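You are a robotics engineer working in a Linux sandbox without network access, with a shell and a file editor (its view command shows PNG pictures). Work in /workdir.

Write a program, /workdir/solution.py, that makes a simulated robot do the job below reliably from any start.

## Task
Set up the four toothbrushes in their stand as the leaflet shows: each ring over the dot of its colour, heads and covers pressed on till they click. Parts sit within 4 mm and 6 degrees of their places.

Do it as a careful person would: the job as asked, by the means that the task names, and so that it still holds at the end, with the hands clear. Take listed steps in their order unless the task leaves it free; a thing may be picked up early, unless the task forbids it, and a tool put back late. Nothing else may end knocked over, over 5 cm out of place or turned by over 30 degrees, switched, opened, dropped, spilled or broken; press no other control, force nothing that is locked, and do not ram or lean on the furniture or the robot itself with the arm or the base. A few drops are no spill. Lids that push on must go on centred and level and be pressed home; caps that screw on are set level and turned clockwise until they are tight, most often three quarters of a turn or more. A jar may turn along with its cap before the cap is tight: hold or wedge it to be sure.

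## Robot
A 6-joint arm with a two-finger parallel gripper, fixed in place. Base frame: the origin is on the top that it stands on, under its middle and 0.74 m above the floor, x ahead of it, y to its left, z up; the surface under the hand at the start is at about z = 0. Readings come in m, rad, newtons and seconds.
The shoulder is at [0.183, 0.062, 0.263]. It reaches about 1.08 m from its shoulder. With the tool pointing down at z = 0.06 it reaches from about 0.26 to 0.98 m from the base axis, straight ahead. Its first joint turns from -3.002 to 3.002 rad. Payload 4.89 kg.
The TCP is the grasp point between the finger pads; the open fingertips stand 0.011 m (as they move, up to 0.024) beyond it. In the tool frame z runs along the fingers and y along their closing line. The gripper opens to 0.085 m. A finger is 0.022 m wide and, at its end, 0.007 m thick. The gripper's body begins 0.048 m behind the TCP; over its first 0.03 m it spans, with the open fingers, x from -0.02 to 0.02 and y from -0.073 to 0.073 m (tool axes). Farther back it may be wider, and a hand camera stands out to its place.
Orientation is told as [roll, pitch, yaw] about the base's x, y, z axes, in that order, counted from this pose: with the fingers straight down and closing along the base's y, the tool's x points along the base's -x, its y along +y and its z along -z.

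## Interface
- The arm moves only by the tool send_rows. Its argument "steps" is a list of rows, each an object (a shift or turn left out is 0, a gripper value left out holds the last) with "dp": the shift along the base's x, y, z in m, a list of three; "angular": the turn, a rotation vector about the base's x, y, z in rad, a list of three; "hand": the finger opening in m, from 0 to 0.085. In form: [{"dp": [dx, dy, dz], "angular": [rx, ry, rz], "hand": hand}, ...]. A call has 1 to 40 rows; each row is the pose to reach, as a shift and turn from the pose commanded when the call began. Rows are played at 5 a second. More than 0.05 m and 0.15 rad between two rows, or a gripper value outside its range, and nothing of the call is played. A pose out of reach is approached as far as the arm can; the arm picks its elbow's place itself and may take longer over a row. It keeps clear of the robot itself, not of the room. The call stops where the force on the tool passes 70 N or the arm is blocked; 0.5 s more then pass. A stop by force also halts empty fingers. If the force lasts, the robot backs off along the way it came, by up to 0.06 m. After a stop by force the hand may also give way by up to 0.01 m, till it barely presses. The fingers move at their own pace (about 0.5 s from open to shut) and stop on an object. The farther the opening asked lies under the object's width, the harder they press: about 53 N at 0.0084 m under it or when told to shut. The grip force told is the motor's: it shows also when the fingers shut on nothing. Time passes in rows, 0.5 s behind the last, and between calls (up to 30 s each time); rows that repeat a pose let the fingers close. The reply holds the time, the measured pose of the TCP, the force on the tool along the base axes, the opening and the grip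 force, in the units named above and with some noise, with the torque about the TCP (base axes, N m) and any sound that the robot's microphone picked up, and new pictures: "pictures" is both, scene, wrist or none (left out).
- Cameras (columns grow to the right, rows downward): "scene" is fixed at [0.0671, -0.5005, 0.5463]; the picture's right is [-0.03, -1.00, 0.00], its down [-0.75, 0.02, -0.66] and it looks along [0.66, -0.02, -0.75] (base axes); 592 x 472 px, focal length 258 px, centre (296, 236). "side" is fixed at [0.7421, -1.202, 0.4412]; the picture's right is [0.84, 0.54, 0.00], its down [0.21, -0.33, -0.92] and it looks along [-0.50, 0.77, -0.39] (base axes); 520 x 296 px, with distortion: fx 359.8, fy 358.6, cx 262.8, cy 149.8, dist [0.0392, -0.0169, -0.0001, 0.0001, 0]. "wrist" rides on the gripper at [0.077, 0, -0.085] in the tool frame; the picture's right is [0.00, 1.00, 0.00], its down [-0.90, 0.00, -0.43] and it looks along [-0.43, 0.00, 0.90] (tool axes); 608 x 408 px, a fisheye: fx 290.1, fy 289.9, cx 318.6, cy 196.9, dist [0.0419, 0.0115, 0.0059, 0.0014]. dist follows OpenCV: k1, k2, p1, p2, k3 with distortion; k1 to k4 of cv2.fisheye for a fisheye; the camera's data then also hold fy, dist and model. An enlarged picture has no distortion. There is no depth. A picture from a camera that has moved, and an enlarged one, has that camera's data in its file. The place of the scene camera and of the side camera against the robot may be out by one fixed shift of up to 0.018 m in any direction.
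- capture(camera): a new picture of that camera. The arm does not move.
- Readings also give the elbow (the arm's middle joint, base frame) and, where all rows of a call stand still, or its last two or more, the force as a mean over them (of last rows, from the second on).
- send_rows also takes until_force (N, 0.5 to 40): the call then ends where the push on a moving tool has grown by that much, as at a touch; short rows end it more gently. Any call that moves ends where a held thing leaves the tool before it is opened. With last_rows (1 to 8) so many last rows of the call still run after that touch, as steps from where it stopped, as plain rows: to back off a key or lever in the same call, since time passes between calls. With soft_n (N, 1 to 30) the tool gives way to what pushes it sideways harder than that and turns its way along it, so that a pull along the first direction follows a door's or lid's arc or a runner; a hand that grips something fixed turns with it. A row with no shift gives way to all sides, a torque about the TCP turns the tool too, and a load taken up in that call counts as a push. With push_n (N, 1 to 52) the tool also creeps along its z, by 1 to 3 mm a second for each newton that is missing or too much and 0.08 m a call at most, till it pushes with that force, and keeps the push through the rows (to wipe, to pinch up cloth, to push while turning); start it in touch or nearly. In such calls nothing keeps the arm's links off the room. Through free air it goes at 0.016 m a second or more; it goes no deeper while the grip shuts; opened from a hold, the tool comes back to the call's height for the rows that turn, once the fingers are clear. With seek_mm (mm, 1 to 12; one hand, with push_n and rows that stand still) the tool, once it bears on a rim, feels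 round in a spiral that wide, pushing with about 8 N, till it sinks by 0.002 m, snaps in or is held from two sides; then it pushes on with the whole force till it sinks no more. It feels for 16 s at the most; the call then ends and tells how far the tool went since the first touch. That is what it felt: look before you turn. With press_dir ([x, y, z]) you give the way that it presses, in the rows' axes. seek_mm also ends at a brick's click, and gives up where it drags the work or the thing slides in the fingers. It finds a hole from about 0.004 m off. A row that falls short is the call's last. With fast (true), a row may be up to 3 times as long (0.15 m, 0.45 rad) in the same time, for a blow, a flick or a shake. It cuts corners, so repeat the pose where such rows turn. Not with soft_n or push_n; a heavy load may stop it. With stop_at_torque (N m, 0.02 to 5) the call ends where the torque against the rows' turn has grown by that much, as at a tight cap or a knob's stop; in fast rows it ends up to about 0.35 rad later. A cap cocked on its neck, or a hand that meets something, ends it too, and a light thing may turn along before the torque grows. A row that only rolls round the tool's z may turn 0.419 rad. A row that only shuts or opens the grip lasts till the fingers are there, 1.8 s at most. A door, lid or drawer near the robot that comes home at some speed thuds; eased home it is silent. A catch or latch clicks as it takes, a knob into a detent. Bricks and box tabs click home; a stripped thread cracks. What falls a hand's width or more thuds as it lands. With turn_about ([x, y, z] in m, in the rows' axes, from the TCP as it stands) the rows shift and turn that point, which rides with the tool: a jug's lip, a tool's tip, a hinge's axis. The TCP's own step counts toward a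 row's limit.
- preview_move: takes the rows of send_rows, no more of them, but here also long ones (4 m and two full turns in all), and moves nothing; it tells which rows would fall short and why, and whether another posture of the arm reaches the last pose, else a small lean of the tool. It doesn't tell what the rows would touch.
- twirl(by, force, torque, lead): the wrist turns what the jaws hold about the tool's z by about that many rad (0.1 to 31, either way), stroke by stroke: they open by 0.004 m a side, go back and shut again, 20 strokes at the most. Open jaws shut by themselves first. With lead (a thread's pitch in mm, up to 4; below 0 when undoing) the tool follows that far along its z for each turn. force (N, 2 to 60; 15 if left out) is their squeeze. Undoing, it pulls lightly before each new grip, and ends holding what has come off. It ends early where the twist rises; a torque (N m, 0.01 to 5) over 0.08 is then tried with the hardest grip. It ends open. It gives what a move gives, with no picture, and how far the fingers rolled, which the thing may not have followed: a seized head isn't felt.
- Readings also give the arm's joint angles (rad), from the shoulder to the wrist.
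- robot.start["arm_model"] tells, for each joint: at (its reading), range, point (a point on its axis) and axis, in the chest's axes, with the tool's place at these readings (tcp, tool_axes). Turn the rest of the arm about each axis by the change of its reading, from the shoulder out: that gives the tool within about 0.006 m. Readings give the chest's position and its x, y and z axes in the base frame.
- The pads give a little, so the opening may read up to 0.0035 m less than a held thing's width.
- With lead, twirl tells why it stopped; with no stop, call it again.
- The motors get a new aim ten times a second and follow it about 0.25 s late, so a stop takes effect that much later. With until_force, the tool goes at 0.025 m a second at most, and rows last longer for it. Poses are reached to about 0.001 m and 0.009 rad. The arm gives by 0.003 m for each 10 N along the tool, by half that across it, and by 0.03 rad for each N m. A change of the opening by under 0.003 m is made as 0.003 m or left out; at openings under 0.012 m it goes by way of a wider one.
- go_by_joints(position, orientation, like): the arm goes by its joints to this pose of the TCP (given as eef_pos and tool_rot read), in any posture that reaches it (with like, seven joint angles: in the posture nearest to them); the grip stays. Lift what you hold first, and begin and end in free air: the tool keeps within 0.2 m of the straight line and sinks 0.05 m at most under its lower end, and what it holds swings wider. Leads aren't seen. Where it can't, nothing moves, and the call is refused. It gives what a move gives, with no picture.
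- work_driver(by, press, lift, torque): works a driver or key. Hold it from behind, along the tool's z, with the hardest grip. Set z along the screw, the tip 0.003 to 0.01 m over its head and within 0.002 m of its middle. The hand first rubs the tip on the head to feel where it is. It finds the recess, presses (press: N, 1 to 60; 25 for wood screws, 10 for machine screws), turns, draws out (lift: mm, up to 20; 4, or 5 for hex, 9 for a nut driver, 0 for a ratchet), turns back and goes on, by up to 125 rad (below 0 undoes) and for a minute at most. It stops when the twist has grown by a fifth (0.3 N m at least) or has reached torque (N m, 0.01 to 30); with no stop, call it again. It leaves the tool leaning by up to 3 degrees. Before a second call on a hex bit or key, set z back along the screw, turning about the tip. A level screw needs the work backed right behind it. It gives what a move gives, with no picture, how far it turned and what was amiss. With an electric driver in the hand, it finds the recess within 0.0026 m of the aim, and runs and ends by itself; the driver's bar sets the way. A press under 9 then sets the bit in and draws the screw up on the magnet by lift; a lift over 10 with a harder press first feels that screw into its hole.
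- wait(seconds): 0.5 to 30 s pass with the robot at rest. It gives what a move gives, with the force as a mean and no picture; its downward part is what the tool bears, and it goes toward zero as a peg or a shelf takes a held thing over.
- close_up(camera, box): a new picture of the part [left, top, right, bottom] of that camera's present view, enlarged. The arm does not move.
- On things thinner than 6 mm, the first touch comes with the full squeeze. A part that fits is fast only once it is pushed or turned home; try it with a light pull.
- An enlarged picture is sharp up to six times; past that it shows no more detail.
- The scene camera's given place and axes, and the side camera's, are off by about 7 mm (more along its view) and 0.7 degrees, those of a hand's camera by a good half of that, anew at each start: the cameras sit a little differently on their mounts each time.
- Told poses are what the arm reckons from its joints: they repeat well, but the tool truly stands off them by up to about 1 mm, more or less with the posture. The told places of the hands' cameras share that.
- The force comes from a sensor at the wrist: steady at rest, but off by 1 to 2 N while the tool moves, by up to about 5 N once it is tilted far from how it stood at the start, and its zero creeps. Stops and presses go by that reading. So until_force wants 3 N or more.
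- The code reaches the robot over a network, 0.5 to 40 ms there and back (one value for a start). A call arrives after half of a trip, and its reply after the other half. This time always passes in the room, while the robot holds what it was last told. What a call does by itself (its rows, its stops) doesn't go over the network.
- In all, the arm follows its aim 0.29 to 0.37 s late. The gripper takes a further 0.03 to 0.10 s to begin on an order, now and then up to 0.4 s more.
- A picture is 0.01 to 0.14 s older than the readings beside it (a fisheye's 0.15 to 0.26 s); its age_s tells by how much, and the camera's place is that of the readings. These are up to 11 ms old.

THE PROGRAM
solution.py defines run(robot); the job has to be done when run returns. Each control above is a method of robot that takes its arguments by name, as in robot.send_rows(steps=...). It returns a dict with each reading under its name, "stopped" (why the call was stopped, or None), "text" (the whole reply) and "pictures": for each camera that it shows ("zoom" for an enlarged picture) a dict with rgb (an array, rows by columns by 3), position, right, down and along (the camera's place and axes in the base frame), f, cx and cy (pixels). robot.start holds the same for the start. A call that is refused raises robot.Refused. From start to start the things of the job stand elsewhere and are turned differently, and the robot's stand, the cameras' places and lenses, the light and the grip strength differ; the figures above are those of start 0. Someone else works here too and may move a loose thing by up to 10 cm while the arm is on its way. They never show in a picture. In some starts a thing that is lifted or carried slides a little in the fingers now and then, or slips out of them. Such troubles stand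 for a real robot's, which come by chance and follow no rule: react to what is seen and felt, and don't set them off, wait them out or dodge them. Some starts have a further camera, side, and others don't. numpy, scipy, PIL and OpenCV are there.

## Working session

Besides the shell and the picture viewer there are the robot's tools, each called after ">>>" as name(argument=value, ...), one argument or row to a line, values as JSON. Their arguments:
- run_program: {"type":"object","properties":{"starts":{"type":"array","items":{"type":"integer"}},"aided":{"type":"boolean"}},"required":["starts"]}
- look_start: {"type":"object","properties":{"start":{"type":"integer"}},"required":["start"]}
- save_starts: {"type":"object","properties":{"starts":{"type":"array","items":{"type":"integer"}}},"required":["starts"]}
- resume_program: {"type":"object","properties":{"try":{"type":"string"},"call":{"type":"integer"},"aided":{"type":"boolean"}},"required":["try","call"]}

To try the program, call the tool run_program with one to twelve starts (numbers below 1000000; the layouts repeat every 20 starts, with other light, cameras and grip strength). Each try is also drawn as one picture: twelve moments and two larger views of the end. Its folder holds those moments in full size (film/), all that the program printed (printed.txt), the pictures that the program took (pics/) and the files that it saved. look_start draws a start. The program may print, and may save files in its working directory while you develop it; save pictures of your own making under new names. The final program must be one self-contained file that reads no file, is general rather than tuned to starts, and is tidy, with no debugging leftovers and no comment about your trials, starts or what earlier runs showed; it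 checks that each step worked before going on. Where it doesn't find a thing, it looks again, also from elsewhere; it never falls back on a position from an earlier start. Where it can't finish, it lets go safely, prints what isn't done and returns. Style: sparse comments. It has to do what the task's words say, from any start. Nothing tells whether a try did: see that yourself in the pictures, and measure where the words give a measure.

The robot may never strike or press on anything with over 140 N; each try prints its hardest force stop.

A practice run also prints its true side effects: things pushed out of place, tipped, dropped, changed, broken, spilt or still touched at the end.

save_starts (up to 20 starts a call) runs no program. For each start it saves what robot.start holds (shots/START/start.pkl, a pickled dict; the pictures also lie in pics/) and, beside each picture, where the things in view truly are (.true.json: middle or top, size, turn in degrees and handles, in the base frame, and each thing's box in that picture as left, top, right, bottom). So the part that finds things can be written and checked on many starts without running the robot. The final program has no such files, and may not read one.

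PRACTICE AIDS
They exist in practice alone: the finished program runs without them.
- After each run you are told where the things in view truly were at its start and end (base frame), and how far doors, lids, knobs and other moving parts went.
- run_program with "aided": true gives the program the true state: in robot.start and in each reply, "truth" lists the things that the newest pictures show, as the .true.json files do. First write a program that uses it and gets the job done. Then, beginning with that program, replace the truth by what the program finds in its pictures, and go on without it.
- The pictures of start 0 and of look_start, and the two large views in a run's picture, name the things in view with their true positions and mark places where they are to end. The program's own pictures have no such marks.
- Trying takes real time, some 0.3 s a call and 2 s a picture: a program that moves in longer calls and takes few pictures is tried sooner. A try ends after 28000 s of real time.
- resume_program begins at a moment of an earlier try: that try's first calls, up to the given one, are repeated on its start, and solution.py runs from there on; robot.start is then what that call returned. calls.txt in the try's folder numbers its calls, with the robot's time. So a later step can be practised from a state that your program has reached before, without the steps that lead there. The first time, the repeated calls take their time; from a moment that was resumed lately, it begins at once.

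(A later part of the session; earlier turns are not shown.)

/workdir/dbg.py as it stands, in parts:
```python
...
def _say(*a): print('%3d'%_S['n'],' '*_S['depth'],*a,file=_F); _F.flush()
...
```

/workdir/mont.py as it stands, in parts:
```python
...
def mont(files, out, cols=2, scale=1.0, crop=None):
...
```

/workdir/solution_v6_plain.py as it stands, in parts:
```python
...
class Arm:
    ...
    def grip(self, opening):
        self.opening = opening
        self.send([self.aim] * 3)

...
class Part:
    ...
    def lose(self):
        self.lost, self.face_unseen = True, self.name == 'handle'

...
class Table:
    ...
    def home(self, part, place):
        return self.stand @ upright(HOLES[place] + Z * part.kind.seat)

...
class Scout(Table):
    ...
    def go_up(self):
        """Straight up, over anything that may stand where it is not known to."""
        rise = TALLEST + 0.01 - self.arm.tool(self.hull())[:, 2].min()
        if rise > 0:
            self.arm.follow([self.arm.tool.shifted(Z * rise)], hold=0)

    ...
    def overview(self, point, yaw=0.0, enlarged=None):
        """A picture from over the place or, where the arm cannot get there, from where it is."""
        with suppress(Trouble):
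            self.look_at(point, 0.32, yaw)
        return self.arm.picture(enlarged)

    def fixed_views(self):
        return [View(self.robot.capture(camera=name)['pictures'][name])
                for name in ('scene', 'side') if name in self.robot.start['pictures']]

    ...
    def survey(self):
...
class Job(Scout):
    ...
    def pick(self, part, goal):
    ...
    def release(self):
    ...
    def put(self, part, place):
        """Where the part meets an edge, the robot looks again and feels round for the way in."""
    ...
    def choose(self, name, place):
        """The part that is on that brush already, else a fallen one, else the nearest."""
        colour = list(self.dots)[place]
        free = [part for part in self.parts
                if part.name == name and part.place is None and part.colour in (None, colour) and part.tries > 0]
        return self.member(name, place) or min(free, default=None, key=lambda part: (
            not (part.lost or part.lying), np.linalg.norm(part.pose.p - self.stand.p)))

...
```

```bash
cd /workdir && cat src/g_find.py; cat dbg.py | head -90; cat x_cfg.py x_drop.py; cat dev.py | head -40; ls *.py | tr '\n' ' '
```

```text
# ---------------------------------------------------------------- finding things

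def top_view(view, middle, reach, step):
    """The picture laid onto the level plane through `middle`: places, colours and which are in sight."""
    ticks = np.arange(-reach, reach, step)
    places = middle + ticks[None, :, None] * X + ticks[:, None, None] * Y
    pixels = view.project(places)
    ahead = (places - view.pose.p) @ view.pose.R[:, 2] > 0
    return places, sample(view.rgb, pixels).astype(np.float32), view.inside(pixels) & ahead


def peaks_of(score, spacing, count):
    score, found = score.copy(), []
    for _ in range(count):
        at = np.unravel_index(score.argmax(), score.shape)
        found.append(at)
        cv2.circle(score, (int(at[1]), int(at[0])), int(spacing), -1e9, -1)
    return found


def find_slabs(view, shape, count):
    """Rough places of the dark stand or of the blue trays on the wooden top, with their merit."""
    step, along = 5 * MM, view.pose.R[:, 2]
    middle = (view.pose.p + unit(along * (1, 1, 0) + 1e-9) * 0.3) * (1, 1, 0) + Z * shape.length * 0.7
    places, rgb, seen = top_view(view, middle, 0.8, step)
    blueness = (rgb[..., 2] - rgb[..., 0]) / (rgb[..., 2] + rgb[..., 0] + 20)
    light = rgb.sum(-1) / 3
    wood = seen & (blueness < -0.12) & (light > 50)
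    if wood.sum() < 500:
        return []
    if shape is STAND:
        half, own = STAND_HALF, (light < 0.72 * np.median(light[wood])) & (np.abs(blueness) < 0.15) & (light > 12)
    else:
        half, own = TRAY_HALF, (blueness > 0.04) & (light > 0.4 * np.median(light[wood]))
    own, wood = (own & seen).astype(np.float32), wood.astype(np.float32)
    ticks = np.arange(-36, 37) * step
    patch = ticks[None, :, None] * X + ticks[:, None, None] * Y
    yaws, scores = np.arange(-90, 90, 4) * DEG, []
    for yaw in yaws:
        way = Block(upright((0, 0, 0), yaw), half, 14 * MM, 0).beside(patch)
        inner, rim = ((mask / mask.sum()).astype(np.float32) for mask in (way < 0, (way > 0) & (way < 0.03)))
        scores.append(cv2.filter2D(own, -1, inner) * cv2.filter2D(1 + wood - own, -1, rim) / 2)
    best, which = np.max(scores, 0), np.argmax(scores, 0)
    return [(best[at], upright(places[at] * (1, 1, 0), yaws[which[at]])) for at in peaks_of(best, 0.12 / step, count)]


def fit_level(shape, guess, view, reach, swing, others=(), step=2 * MM):
    """Fits the stand or a tray near the guess. Returns the pose and the share that fits."""
    poses = [guess.spun(a) for a in lattice(swing, step / 0.08, [(1,)])[:, 0]]
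    pose, _ = search(shape, poses, lattice(reach, step), [view], 0.6 * step, others)
    return refine(shape, pose, [view], (0.02, 0.02, 1e-4, 1e-4, 1e-4, 0.1), others=others)


def fit_dots(guess, view, reach, swing):
    """Fits the stand's dots freely, as a camera that sits wrongly would show them."""
    ray = unit(guess.p - view.pose.p)
    poses = [guess.spun(a).shifted(ray * depth) for a in lattice(swing, 1.5 * DEG, [(1,)])[:, 0]
             for depth in np.arange(-24, 25, 8) * MM]
    pose, _ = search(STAND, poses, lattice(reach, 2 * MM), [view], 1.2 * MM)
    return refine(STAND, pose, [view], (0.02, 0.02, 0.02, 0.05, 0.05, 0.1))


def likely_spins(shape, pose, views, swing):
    """A head's pose spun within the swing to where its bristles fit best and, as tufts look alike, to either side."""
    if shape is not SHAPES['head']:
        return [pose]
    poses = [pose.spun(a) for a in lattice(swing, 4 * DEG, [(1,)])[:, 0]]
    best, _ = search(shape, poses, lattice(MM, 0.5 * MM, pose.R.T[:2]), views, 0.3 * MM)
    return [best.spun(a * DEG) for a in (0, 5, -5)]


def fit_lying(shape, guess, views, others):
    """Fits a lying part to two views, either end first. Returns the pose and the share that fits."""
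    rough, half, fits = STEM if shape is SHAPES['head'] else shape, shape.length / 2, []
    for start in (guess, guess.swung(guess.at(half), Z * np.pi)):
        along = start.R[:, 2]
        shifts = combine(lattice(0.3 * shape.length + 0.004, 1.5 * MM, [along]),
                         lattice(0.012, MM, [np.cross(Z, along)]))
        pose, _ = search(rough, [start.swung(start.at(half), Z * a) for a in np.arange(-10, 11, 1.25) * DEG],
                         shifts, views[:1], 0.7 * MM, others)
        ray = unit(views[0].pose.p - pose.at(half))
        pitch = unit(np.cross(ray, pose.R[:, 2]))
        shifts = combine(np.arange(-8, 30)[:, None] * MM * ray, lattice(6 * MM, MM, [pose.R[:, 2]]))
        pose, _ = search(rough, [pose.swung(pose.at(half), pitch * a) for a in np.arange(-30, 31, 1.5) * DEG],
                         shifts, views, 0.6 * MM, others)
        spread = (0.01, 0.01, 0.01, 0.1, 0.1, 1e-4)
        pose, _ = refine(rough, pose, views, spread, frame=pose.R, others=others)
        shifts = combine(lattice(1.2 * MM, 0.4 * MM, pose.R.T[:2]), lattice(4 * MM, 0.4 * MM, pose.R.T[2:]))
        fits.append(search(shape, likely_spins(shape, pose, views, np.pi), shifts, views, 0.3 * MM, others))
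    pose, _ = best_fit(fits)
    return refine(shape, pose, views, spread, frame=pose.R, others=others)


def see_button(pose, view):
    """The handle's pose spun to where its dark button shows, or None.
    The button stands proud, so only its upper rim keeps its place in a view from above."""
    eye, aside = pose.inverse()(view.pose.p), np.arange(-70, 71) * DEG
    spins = np.arctan2(eye[1], eye[0]) + aside
    spin, height, r, a = np.meshgrid(spins, np.arange(91.5, 103, 0.5), (3.5, 4, 5, 5.5),
                                     np.linspace(10, 170, 13) * DEG, indexing='ij')
    bearing = spin + r * np.cos(a) / 13.3
    points = pose(np.stack([13.3 * np.cos(bearing), 13.3 * np.sin(bearing), height + r * np.sin(a)], -1) * MM)
    light = view.colours(points).sum(-1) + 10
    inner, outer = light[:, :, :2].sum(2), light[:, :, 2:].sum(2)
    contrast = (outer - inner) / (outer + inner) * view.inside(view.project(points)).all(2)
    best = np.unravel_index(contrast.mean(-1).argmax(), contrast.shape[:2])
    clear = np.quantile(contrast[best], 0.25) > 0.14 and abs(aside[best[0]]) < 66 * DEG
    return pose.spun(spins[best[0]]) if clear else None


def tint(rgb):
    rgb = np.log(np.asarray(rgb, float) + 8)
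    return rgb[..., ::2] - rgb[..., 1:2]


def read_dots(stand, view):
    """The stand's pose, facing the side that has blue on the left, and each hole's colour with its tint."""
    patch = lattice(2 * MM, MM)
    tints = tint(np.median(view.colours(stand(DOTS)[:, :, None] + patch).reshape(4, -1, 3), axis=1))
    grey = tint(np.median(view.colours(stand(DOTS * (0.7, 0.65, 1)).reshape(-1, 1, 3) + patch), axis=(0, 1)))
    likeness = {name: unit(tints - grey) @ unit(tint(rgb)) for name, rgb in COLOURS.items()}
    order = max(itertools.permutations(COLOURS), key=lambda names: sum(likeness[n][i] for i, n in enumerate(names)))
    if min(likeness[n][i] for i, n in enumerate(order)) < 0.7:
        return stand, None
    dots = list(zip(order, tints))
    return (stand, dict(dots)) if order.index('blue') < 2 else (stand.spun(np.pi), dict(dots[::-1]))


def read_tray(tray, view):
    """Whether the tray holds the handles or the heads, and its pose turned to face as they do."""
    fits = []
    for (name, row), side in itertools.product((('handle', BACK_ROW), ('head', FRONT_ROW)), (tray, tray.spun(np.pi))):
        scores = [search(SHAPES[name], [side @ upright(slot)], lattice(2 * MM, MM), [view], MM)[1] for slot in row]
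        fits.append(((name, side), sum(scores)))
    return best_fit(fits)[0]


def calibrate(sightings, stand):
    """The wrist camera's mount and the stand's pose from (view, pixels of the dots) seen from all round."""
    def placed(x):
        return stand.shifted(x[6:9]).spun(x[9])

    def misses(x):
        dots = placed(x)(DOTS.reshape(-1, 3))
        return np.hstack([(view.remount(x[:6]).project(dots) - pixels).ravel() / view.scale(stand.p) / MM
                          for view, pixels in sightings] + [x[:3] / 0.03, x[3:6] / 0.03])

    fit = least_squares(misses, np.zeros(10), loss='soft_l1', f_scale=0.3, x_scale=MM)
    return fit.x[:6], placed(fit.x)


def ring_colour(pose, view, dots, others):
    points = outline(SHAPES['ring'], pose, view, others)[0]
    middle = pose.at(SHAPES['ring'].length / 2)
    radial = points - middle - ((points - middle) @ pose.R[:, 2:]) * pose.R[:, 2]
    seen = unit(np.median(tint(view.colours(points - radial + unit(radial) * 7.6 * MM)), axis=0))
    return max(dots, key=lambda name: seen @ unit(dots[name]))


def ring_blobs(view, middle, reach, colour):
    """Places that show a ring of that tint, the likeliest first."""
    places, rgb, seen = top_view(view, middle * (1, 1, 0) + Z * 0.01, reach, MM)
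    along, across = np.moveaxis(tint(rgb) @ np.array([unit(colour), unit(colour)[::-1] * (1, -1)]).T, -1, 0)
    alike = np.clip(along / np.linalg.norm(colour), 0, 1.1) ** 2 * np.exp(-(across / 0.25) ** 2) * seen
    alike *= sample(view.heed, view.project(places))
    r = np.hypot(*np.mgrid[-20:21, -20:21])
    inner, outer = ((mask / mask.sum()).astype(np.float32) for mask in ((r > 4) & (r < 9), (r > 13) & (r < 20)))
    score = cv2.filter2D(alike.astype(np.float32), -1, inner - 1.2 * outer)
    return [places[at] for at in peaks_of(score, 15, 4) if score[at] > 0.15]
# ---- development wrapper: records calls, pictures and fits
import pickle as _pk, time as _tm, traceback as _tb
np.set_printoptions(precision=1,suppress=True,linewidth=220)
_L=[]; _S=dict(truth=None,t=0,n=0,job=None,depth=0,cpu=_tm.process_time())
_F=open('trace.txt','w')
def _say(*a): print('%3d'%_S['n'],' '*_S['depth'],*a,file=_F); _F.flush()
def _show(p): return '%s yaw %.1f tilt %.1f'%(p.p*1000,p.yaw/DEG,p.tilt/DEG) if p else None
_K={}
def _watch(T,at=None):
    j=_S['job']
    for t in T:
        c=np.array(t['centre']); known=_K.setdefault(t['name'],[])
        if j and j.held and j.held.name in t['name'] and at is not None and np.linalg.norm(c-at)<np.linalg.norm(j.in_hand.at(j.held.shape.length/2))+0.01: continue
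        if not any(np.linalg.norm(c-k)<0.004 for k in known):
            known.append(c)
            if _S['n']>0 and not (j and j.stand and c[2]>0.07 and np.linalg.norm((j.stand(HOLES)-c)[:,:2],axis=1).min()<0.005 and t['tilt']<5): _say('NEW',t['name'],c*1000,t['yaw'],t['tilt'])
class _Robot:
    def __init__(s,r): s.Refused=r.Refused; s.r=r; s.start=r.start; _S['truth']=r.start.get('truth'); _watch(_S['truth'] or [])
    def __getattr__(s,n):
        def f(**k):
            r=getattr(s.r,n)(**k); _S['n']+=1
            if r.get('truth'): _S['truth']=r['truth']; _watch(r['truth'],np.array(r.get('eef_pos') or (_S['job'].arm.tool.p if _S['job'] else [0,0,0])))
            if n=='send_rows':
                _say('.',len(k['steps']),'rows',np.array(r['eef_pos'])*1000,'F',np.array(r['contact_force']),'w %.1f'%(r['gripper_width']*1000),r.get('heard') or '',(r['stopped'] or '')[:70])
            if n in('capture','close_up'):
                pic=list(r['pictures'].values())[0]; j=_S['job']
                _L.append(dict(pic={a:b for a,b in pic.items() if a!='rgb'},png=cv2.imencode('.jpg',pic['rgb'][...,::-1],[1,97,cv2.IMWRITE_JPEG_SAMPLING_FACTOR,cv2.IMWRITE_JPEG_SAMPLING_FACTOR_444])[1].tobytes(),n=_S['n'],truth=_S['truth'],camera=k['camera'],fits=[],mount=j.arm.mount,tool=(j.arm.tool.p,j.arm.tool.R),width=j.arm.width,held=j.held and (j.held.name,j.in_hand.p.copy(),j.in_hand.R)))
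                _say('picture',len(_L)-1)
            return r
        return f
_refine=refine
def refine(shape,pose,views,spread,*a,**k):
    out=_refine(shape,pose,views,spread,*a,**k)
    name=next(n for n,s in {**SHAPES,'stand':STAND,'tray':TRAY,'stem':STEM}.items() if s is shape)
    mid=out[0].at(shape.length/2); T=[t for t in _S['truth'] or [] if name.replace('stem','head') in t['name']]; extra=''
    if T:
        t=min(T,key=lambda t:np.linalg.norm(t['centre']-mid)); extra='| err %s yaw %.1f (tilt %s)'%((mid-t['centre'])*1000,wrap(out[0].yaw+np.pi/2-t['yaw']*DEG)/DEG,t['tilt'])
    _say('fit',name,_show(out[0]),'share %.2f'%out[1],extra)
    if _L: _L[-1]['fits'].append((name,out[0].p,out[0].R,out[1]))
    return out
_calibrate=calibrate
def calibrate(*a):
    out=_calibrate(*a); _say('mount',out[0][:3]/DEG,out[0][3:]*1000,_show(out[1])); return out
def _brief(x):
    if isinstance(x,Part): return (x.colour or '')+x.name
    if isinstance(x,Pose): return _show(x)
    if isinstance(x,View): return ''
    if isinstance(x,list): return [_brief(y) for y in x]
    if isinstance(x,float): return '%.4f'%x
    if isinstance(x,np.ndarray): return x*1000
    return x
def _trace(name):
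    f=getattr(Job,name)
    def g(s,*a,**k):
        _S['job']=s; _say('>',name,*[_brief(x) for x in a if not isinstance(x,Pose)]); _S['depth']+=1
        try:
            out=f(s,*a,**k)
            if name=='plan_grip': _say('= grip',out.p*1000,tool_angles(out.R)/DEG)
            elif out is not None: _say('=',_brief(out))
            return out
        except Trouble as e:
            _say('!',repr(e)); raise
        finally: _S['depth']-=1
    setattr(Job,name,g)
for _n,_f in [*vars(Scout).items(),*vars(Job).items()]:
    if callable(_f) and _n not in ('has_colour','hull','bodies','is_taken','can_stand_up','is_over','is_open','open_spots','build','report','find_face','is_on','do_step','misturns','links_clear','parking','hover','sits_right','go_up','loose_things','__init__','blocks','others','route','travel','viewpoint','look_at','overview','guesses','fence','furnish','floor','home','room','rise','member','height','fixed_views','best_spin','choose') and not _n.startswith('_'): _trace(_n)
_run=run
def run(robot):
    t=_tm.time()
    try: _run(_Robot(robot))
    except Exception: print(_tb.format_exc()[-200:]); _say(_tb.format_exc())
    finally:
        _pk.dump(_L,open('log.pkl','wb')); print('real %.0f s, cpu %.0f s, pictures %d'%(_tm.time()-t,_tm.process_time()-_S['cpu'],len(_L)))
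_see_button=see_button
def see_button(pose,view):
    out=_see_button(pose,view); T=[t for t in _S['truth'] or [] if 'handle' in t['name']]
    t=T and min(T,key=lambda t:np.linalg.norm(t['centre']-pose.at(0.0735)))
    _say('button',out and '%.1f'%(out.yaw/DEG),'err %.1f'%(wrap(out.yaw+np.pi/2-t['yaw']*DEG)/DEG) if out and t else ''); return out
SEED=5; LIFT=0.25; WOB=0.003; ODDS=dict(handle=0.12,ring=0.25,head=0.3,cover=0.25)
# ---- development wrapper: lets parts go on the way
_rng=np.random.default_rng(SEED); _done=set(); _send=Arm.send; _put=Job.put; _plan=dict(left=None)
def _put2(s,part,place):
    key=(part.name,place)
    if key not in _done and _rng.random()<ODDS[part.name]:
        _plan['left']='lift' if _rng.random()<LIFT else 'carry'
    _done.add(key); _plan['calls']=0
    try: return _put(s,part,place)
    finally: _plan['left']=None
def _send2(s,poses,**o):
    if _plan['left']:
        _plan['calls']+=1
        if _plan['calls']==(1 if _plan['left']=='lift' else 2):
            k=int(_rng.integers(1,max(2,len(poses)-1))); k=k if _plan['left']!='lift' else max(k,min(3,len(poses)-2)); wob=np.r_[_rng.uniform(-WOB,WOB,2),0]*(_plan['left']=='lift'); poses=[p.shifted(wob*(i>=k-1)) for i,p in enumerate(poses)]; _plan['left']=None; job=_S['job']; poses=poses[:k+3]
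            rows=[{'dp':(p.p-s.aim.p).tolist(),'angular':turn_of(p.R@s.aim.R.T).tolist(),'hand':s.opening if i<k else job.held.kind.width+0.006} for i,p in enumerate(poses)]
            _say('LET GO',job.held.name,'row',k,poses[k].p*1000)
            try: s.read(s.robot.send_rows(steps=rows))
            except s.robot.Refused: return _send(s,poses,**o)
            s.aim=s.tool
            raise Dropped('test drop')
    return _send(s,poses,**o)
Job.put=_put2; Arm.send=_send2
_run2=run
def run(robot):
    global _rng
    _rng=np.random.default_rng(SEED+int(robot.start['pictures']['scene']['rgb'][::7,::7].sum())); _run2(robot)
import glob,pickle
from mont import mont
exec(''.join(open(f).read() for f in sorted(glob.glob('/workdir/src/[a-h]_*.py'))))
np.set_printoptions(precision=2,suppress=True,linewidth=200)
def overlay(view,items,crop=None,zoom=1.5,gamma=0.7):
    im=(255*(view.rgb[...,::-1]/255.)**gamma).astype(np.uint8); o=np.zeros(2)
    if crop:
        uv=np.vstack([outline(s,p,view)[1] for s,p in items]); c=(uv.min(0)+uv.max(0))/2; h=(uv.max(0)-uv.min(0)).max()/2+12
        o=c-h; zoom=crop/(2*h)
        im=cv2.warpAffine(im,np.array([[zoom,0,-o[0]*zoom],[0,zoom,-o[1]*zoom]]),(crop,crop),flags=cv2.INTER_CUBIC)
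    else: im=cv2.warpAffine(im,np.array([[zoom,0,0],[0,zoom,0.]]),(int(view.size[0]*zoom),int(view.size[1]*zoom)),flags=cv2.INTER_CUBIC)
    for s,p in items:
        for uv in outline(s,p,view,[i for i in items if i[1] is not p])[1]:
            cv2.circle(im,tuple(np.round((uv-o)*zoom*16).astype(int).tolist()),16,(0,0,255),-1,cv2.LINE_AA,4)
    return im
def show(p): return '%s yaw %.1f tilt %.2f'%(p.p*1000,p.yaw/DEG,p.tilt/DEG)
MOUNT0=np.r_[np.radians([0.02,0.73,0.43]),np.array([-1.9,2.3,-3.27])/1000]
def old(run,i,w=0.085):
    l=pickle.load(open(f'/workdir/runs/{run}/log.pkl','rb'))[i]
    return View(l['pic'],MOUNT0,Pose(l['p'],l['R']),w)
ALL={**SHAPES,'stand':STAND,'tray':TRAY,'stem':STEM}
def load(run):
    L=pickle.load(open(glob.glob(f'/workdir/runs/{run}*/log.pkl')[0],'rb'))
    return L
def view_of(l,mount=None):
    pic=dict(l['pic'],rgb=cv2.imdecode(np.frombuffer(l['png'],np.uint8),1)[...,::-1])
    if l['camera']!='wrist': return View(pic)
    return View(pic,l['mount'] if mount is None else mount,Pose(*l['tool']),l['width'])
def sheet(run,ids,cols=3,size=608,marks=True,out='/workdir/v/a.png',crop=False):
    L=load(run); ims=[]
    for i in ids:
        v=view_of(L[i]); items=[(ALL[n],Pose(p,R)) for n,p,R,q in L[i]['fits']] if marks else []
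        im=overlay(v,items,size if crop and items else None,zoom=size/608); cv2.putText(im,str(i),(3,20),0,0.7,(0,255,0),2); ims.append(im)
    mont(ims,out,cols)
aided.py base.py be.py bt.py bt2.py bt3.py bt4.py bt5.py bt6.py build.py cal.py ct.py ct2.py dbg.py dev.py dims.py dt.py dt2.py dt3.py e1.py e2.py e3.py e4.py ed.py ends.py geo.py gs.py he.py held.py hy.py hy2.py lt.py lt2.py mont.py plan.py prof.py pv.py rt.py sh.py sl.py solution.py solution_v4_plain.py solution_v5_plain.py solution_v6_plain.py sp.py summ.py t1.py t10.py t11.py t12.py t2.py t3.py t4.py t5.py t6.py t7.py t8.py t9.py tab.py tl.py tv.py unused.py vis.py x1.py x2.py x_cfg.py x_drop.py x_hand.py x_survey.py 
```

```bash
cd /workdir && cat mont.py && python3 - <<'E'
import cv2,numpy as np
from mont import mont
ims=[]
for n in (0,1,2,3,4,5,6,7,8,9,10,15):
    im=cv2.imread(f'shots/{n}/pics/000_scene.png'); im=cv2.resize(im,(400,320)); cv2.putText(im,str(n),(3,20),0,0.7,(0,255,0),2); ims.append(im)
mont(ims,'v/a.png',4)
ims=[]
import os
for n in range(0,40):
    f=f'shots/{n}/pics/000_side.png'
    if os.path.exists(f) and len(ims)<9:
        im=cv2.imread(f); im=cv2.resize(im,(520,296)); cv2.putText(im,str(n),(3,20),0,0.7,(0,255,0),2); ims.append(im)
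mont(ims,'v/b.png',3)
E
```

```text
import cv2, numpy as np, sys
def mont(files, out, cols=2, scale=1.0, crop=None):
    ims=[]
    for f in files:
        im=cv2.imread(f) if isinstance(f,str) else f
        if crop: im=im[crop[1]:crop[3],crop[0]:crop[2]]
        if scale!=1: im=cv2.resize(im,None,fx=scale,fy=scale,interpolation=cv2.INTER_CUBIC if scale>1 else cv2.INTER_AREA)
        ims.append(im)
    h=max(i.shape[0] for i in ims); w=max(i.shape[1] for i in ims)
    rows=(len(ims)+cols-1)//cols
    M=np.zeros((rows*h,cols*w,3),np.uint8)
    for k,i in enumerate(ims):
        M[k//cols*h:k//cols*h+i.shape[0],k%cols*w:k%cols*w+i.shape[1]]=i
    cv2.imwrite(out,M)
if __name__=='__main__':
    mont(sys.argv[4:],sys.argv[1],int(sys.argv[2]),float(sys.argv[3]))
```

View /workdir/v/a.png

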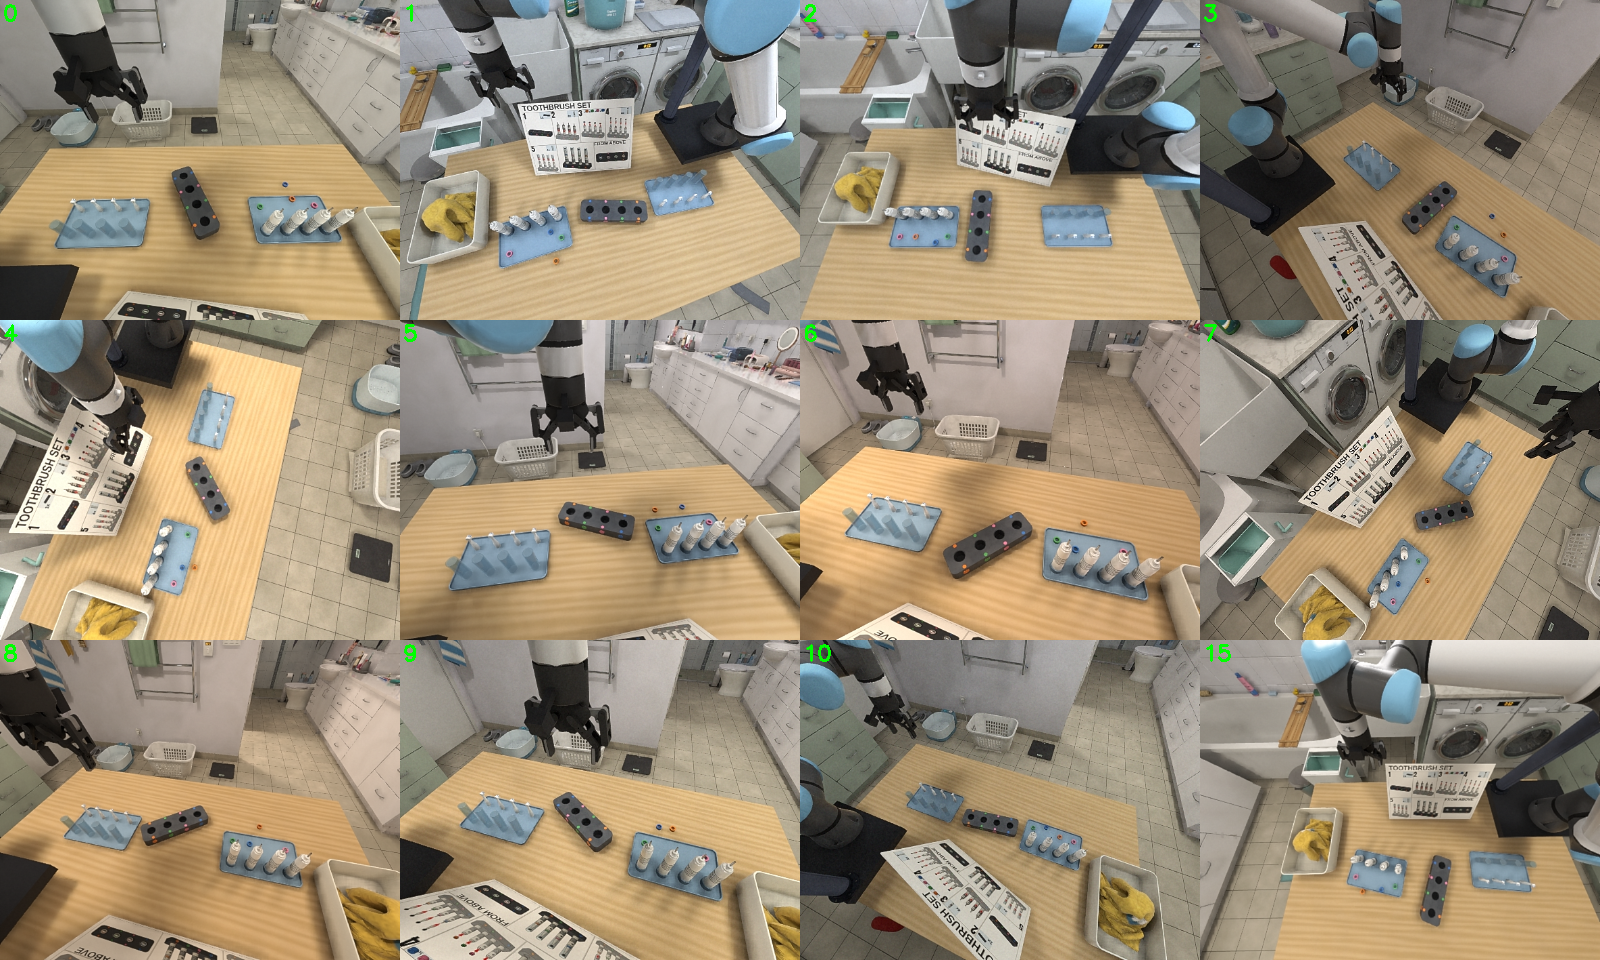

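View /workdir/v/b.png

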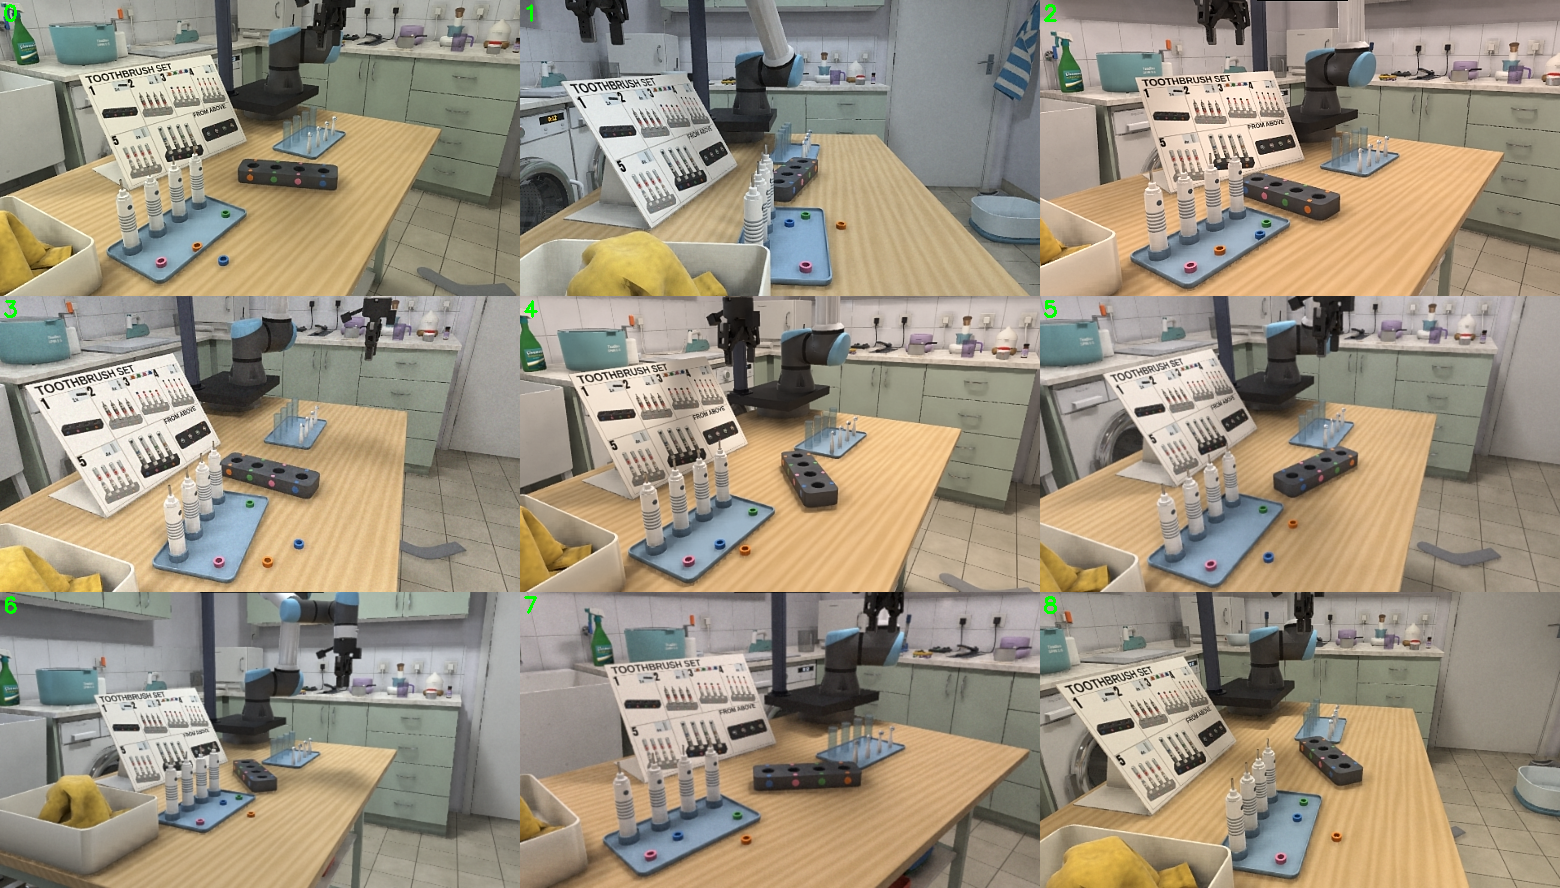

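```bash
cd /workdir && cat pv.py; for s in 286 288 298; do echo == $s; grep -n capture runs/047_start$s/calls.txt | tr '\n' ';'; echo; ls runs/047_start$s/pics | grep png | sed 's/_zoom.png/z/;s/_wrist.png/W/' | tr '\n' ' '; echo; done
```

```text
import sys,glob,cv2,numpy as np
rows=[]
for a in sys.argv[1:]:
    run,ids=a.split(':'); ims=[]
    for i in ids.split(','):
        f=glob.glob(f'/workdir/runs/{run}/pics/{int(i):03d}_*.png')[0]; im=cv2.resize(cv2.imread(f),(300,300),interpolation=cv2.INTER_AREA)
        cv2.putText(im,f'{run[-3:]} {i}',(3,18),0,0.6,(0,255,0),2); ims.append(im)
    rows.append(np.hstack(ims))
w=max(r.shape[1] for r in rows)
cv2.imwrite('/workdir/v/a.png',np.vstack([np.pad(r,((0,0),(0,w-r.shape[1]),(0,0))) for r in rows]))
== 286
2:2 4.6 s capture;15:15 35.1 s capture;18:18 40.4 s capture;66:66 131.9 s capture;68:68 135.3 s capture;70:70 140.6 s capture;395:395 632.1 s capture;
000_scene.png 000_side.png 000W 002W 005z 007z 010z 013z 015z 019W 020z 023W 024z 026z 029z 034z 042z 047z 051z 054z 062z 067z 070z 073z 084W 086W 089W 092z 096z 100z 102z 105z 112z 117z 121z 123z 131z 136z 139z 141z 149z 158z 159z 162z 169z 177z 178z 182z 189z 197z 198z 200z 208z 214z 215z 219z 225z 229z 240z 241z 244z 251z 258z 269z 270z 273z 280z 286z 296z 297z 301z 303z 309z 317z 326z 327z 329z 336z 349z 350z 353z 360z 376z 377z 381z 387z 402z 403z 407z 413z 429z 430z 432z 434z 436z 438z 440W 
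== 288
2:2 4.2 s capture;15:15 34.1 s capture;18:18 39.2 s capture;112:112 201.0 s capture;114:114 204.4 s capture;116:116 209.4 s capture;379:379 594.1 s capture;
000_scene.png 000_side.png 000W 002W 005z 007z 010z 013z 015z 019W 020z 023W 024z 026z 029z 033z 041z 047z 051z 054z 061z 066z 070z 073z 080z 085z 089z 091z 099z 103z 107z 109z 116z 124z 125z 128z 137W 139W 142W 144z 146z 150z 152z 160z 167z 169z 170z 172z 180z 187z 188z 191z 198z 205z 206z 208z 215z 221z 233z 234z 237z 244z 251z 260z 261z 265z 271z 276z 287z 288z 291z 298z 305z 315z 316z 319z 325z 341z 342z 345z 352z 364z 366z 370z 376z 389z 390z 394z 400z 412z 413z 415z 417z 419z 421z 423W 
== 298
2:2 4.6 s capture;15:15 36.8 s capture;18:18 42.0 s capture;134:134 245.2 s capture;136:136 248.0 s capture;138:138 252.9 s capture;411:411 690.0 s capture;
000_scene.png 000_side.png 000W 002W 005z 008z 011z 014z 016z 020W 021z 024W 025z 027z 030z 034z 043z 051z 054z 058z 066z 070z 074z 076z 084z 092z 097z 099z 107z 115z 118z 121z 128z 135z 136z 139z 146z 153z 154z 157z 159z 163W 165W 167W 169z 172z 174z 178z 187z 193z 194z 198z 206z 216z 218z 219z 223z 229z 234z 243z 244z 247z 254z 261z 272z 273z 276z 283z 287z 298z 299z 304z 310z 317z 329z 330z 333z 341z 357z 358z 368z 377z 390z 391z 395z 402z 416z 417z 422z 428z 442z 443z 446z 449z 451z 454z 456z 458W 
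```

```bash
cd /workdir && python3 pv.py 047_start286:70,73,84,92,96,100 047_start288:124,125,128,144,146,150 047_start298:154,157,159,169,172,174
```

```text
(no output)
```

View /workdir/v/a.png

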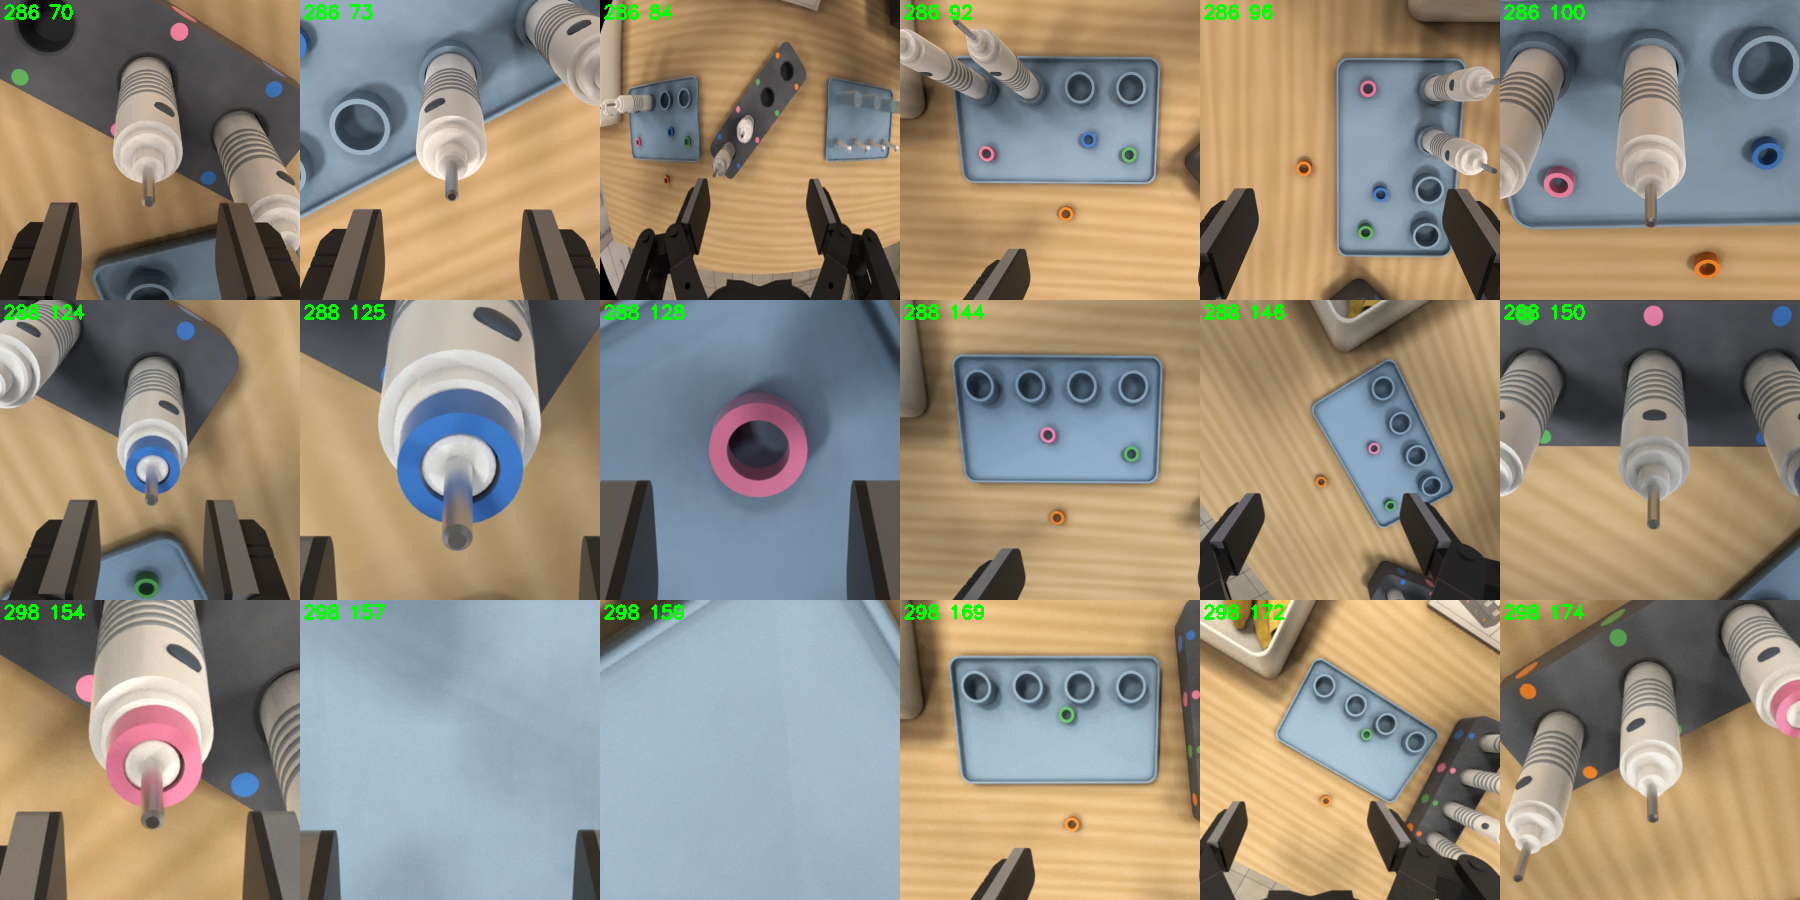

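```bash
cd /workdir
cat build.py; cat > x_dist.py <<'E'
ODDS['handle']=1; LIFT=0.0
def _work(s):
    s.survey()
    mid=(s.trays[0].p+s.trays[1].p)/2
    for d,yaw in (((-0.2,0,0.1),0),((-0.25,0.1,0.1),0.3),((-0.25,-0.1,0.1),-0.3)):
        s.overview(mid+d,yaw)
    for place in range(4):
        part=s.choose('handle',place)
        try:
            s.pick(part,s.home(part,place)); s.put(part,place); s.release()
        except Trouble as e:
            _say('dropped',e)
        s.held=None; part.lose(); part.tries=0; part.place=None
        s.arm.grip(0.04); s.go_up()
    s.robot.wait(seconds=10)
    for y in (-0.3,0,0.3):
        s.overview(mid+(0,y,0.2))
    s.fixed_views()
Job.work=_work; Job.report=lambda s:None
E
python3 build.py dbg.py x_cfg.py x_drop.py x_dist.py
```

```text
import glob,sys
src=''.join(open(f).read() for f in sorted(glob.glob('/workdir/src/[a-h]_*.py')))
for extra in sys.argv[1:]: src+='\n\n'+open(extra).read()
open('/workdir/solution.py','w').write(src)
```

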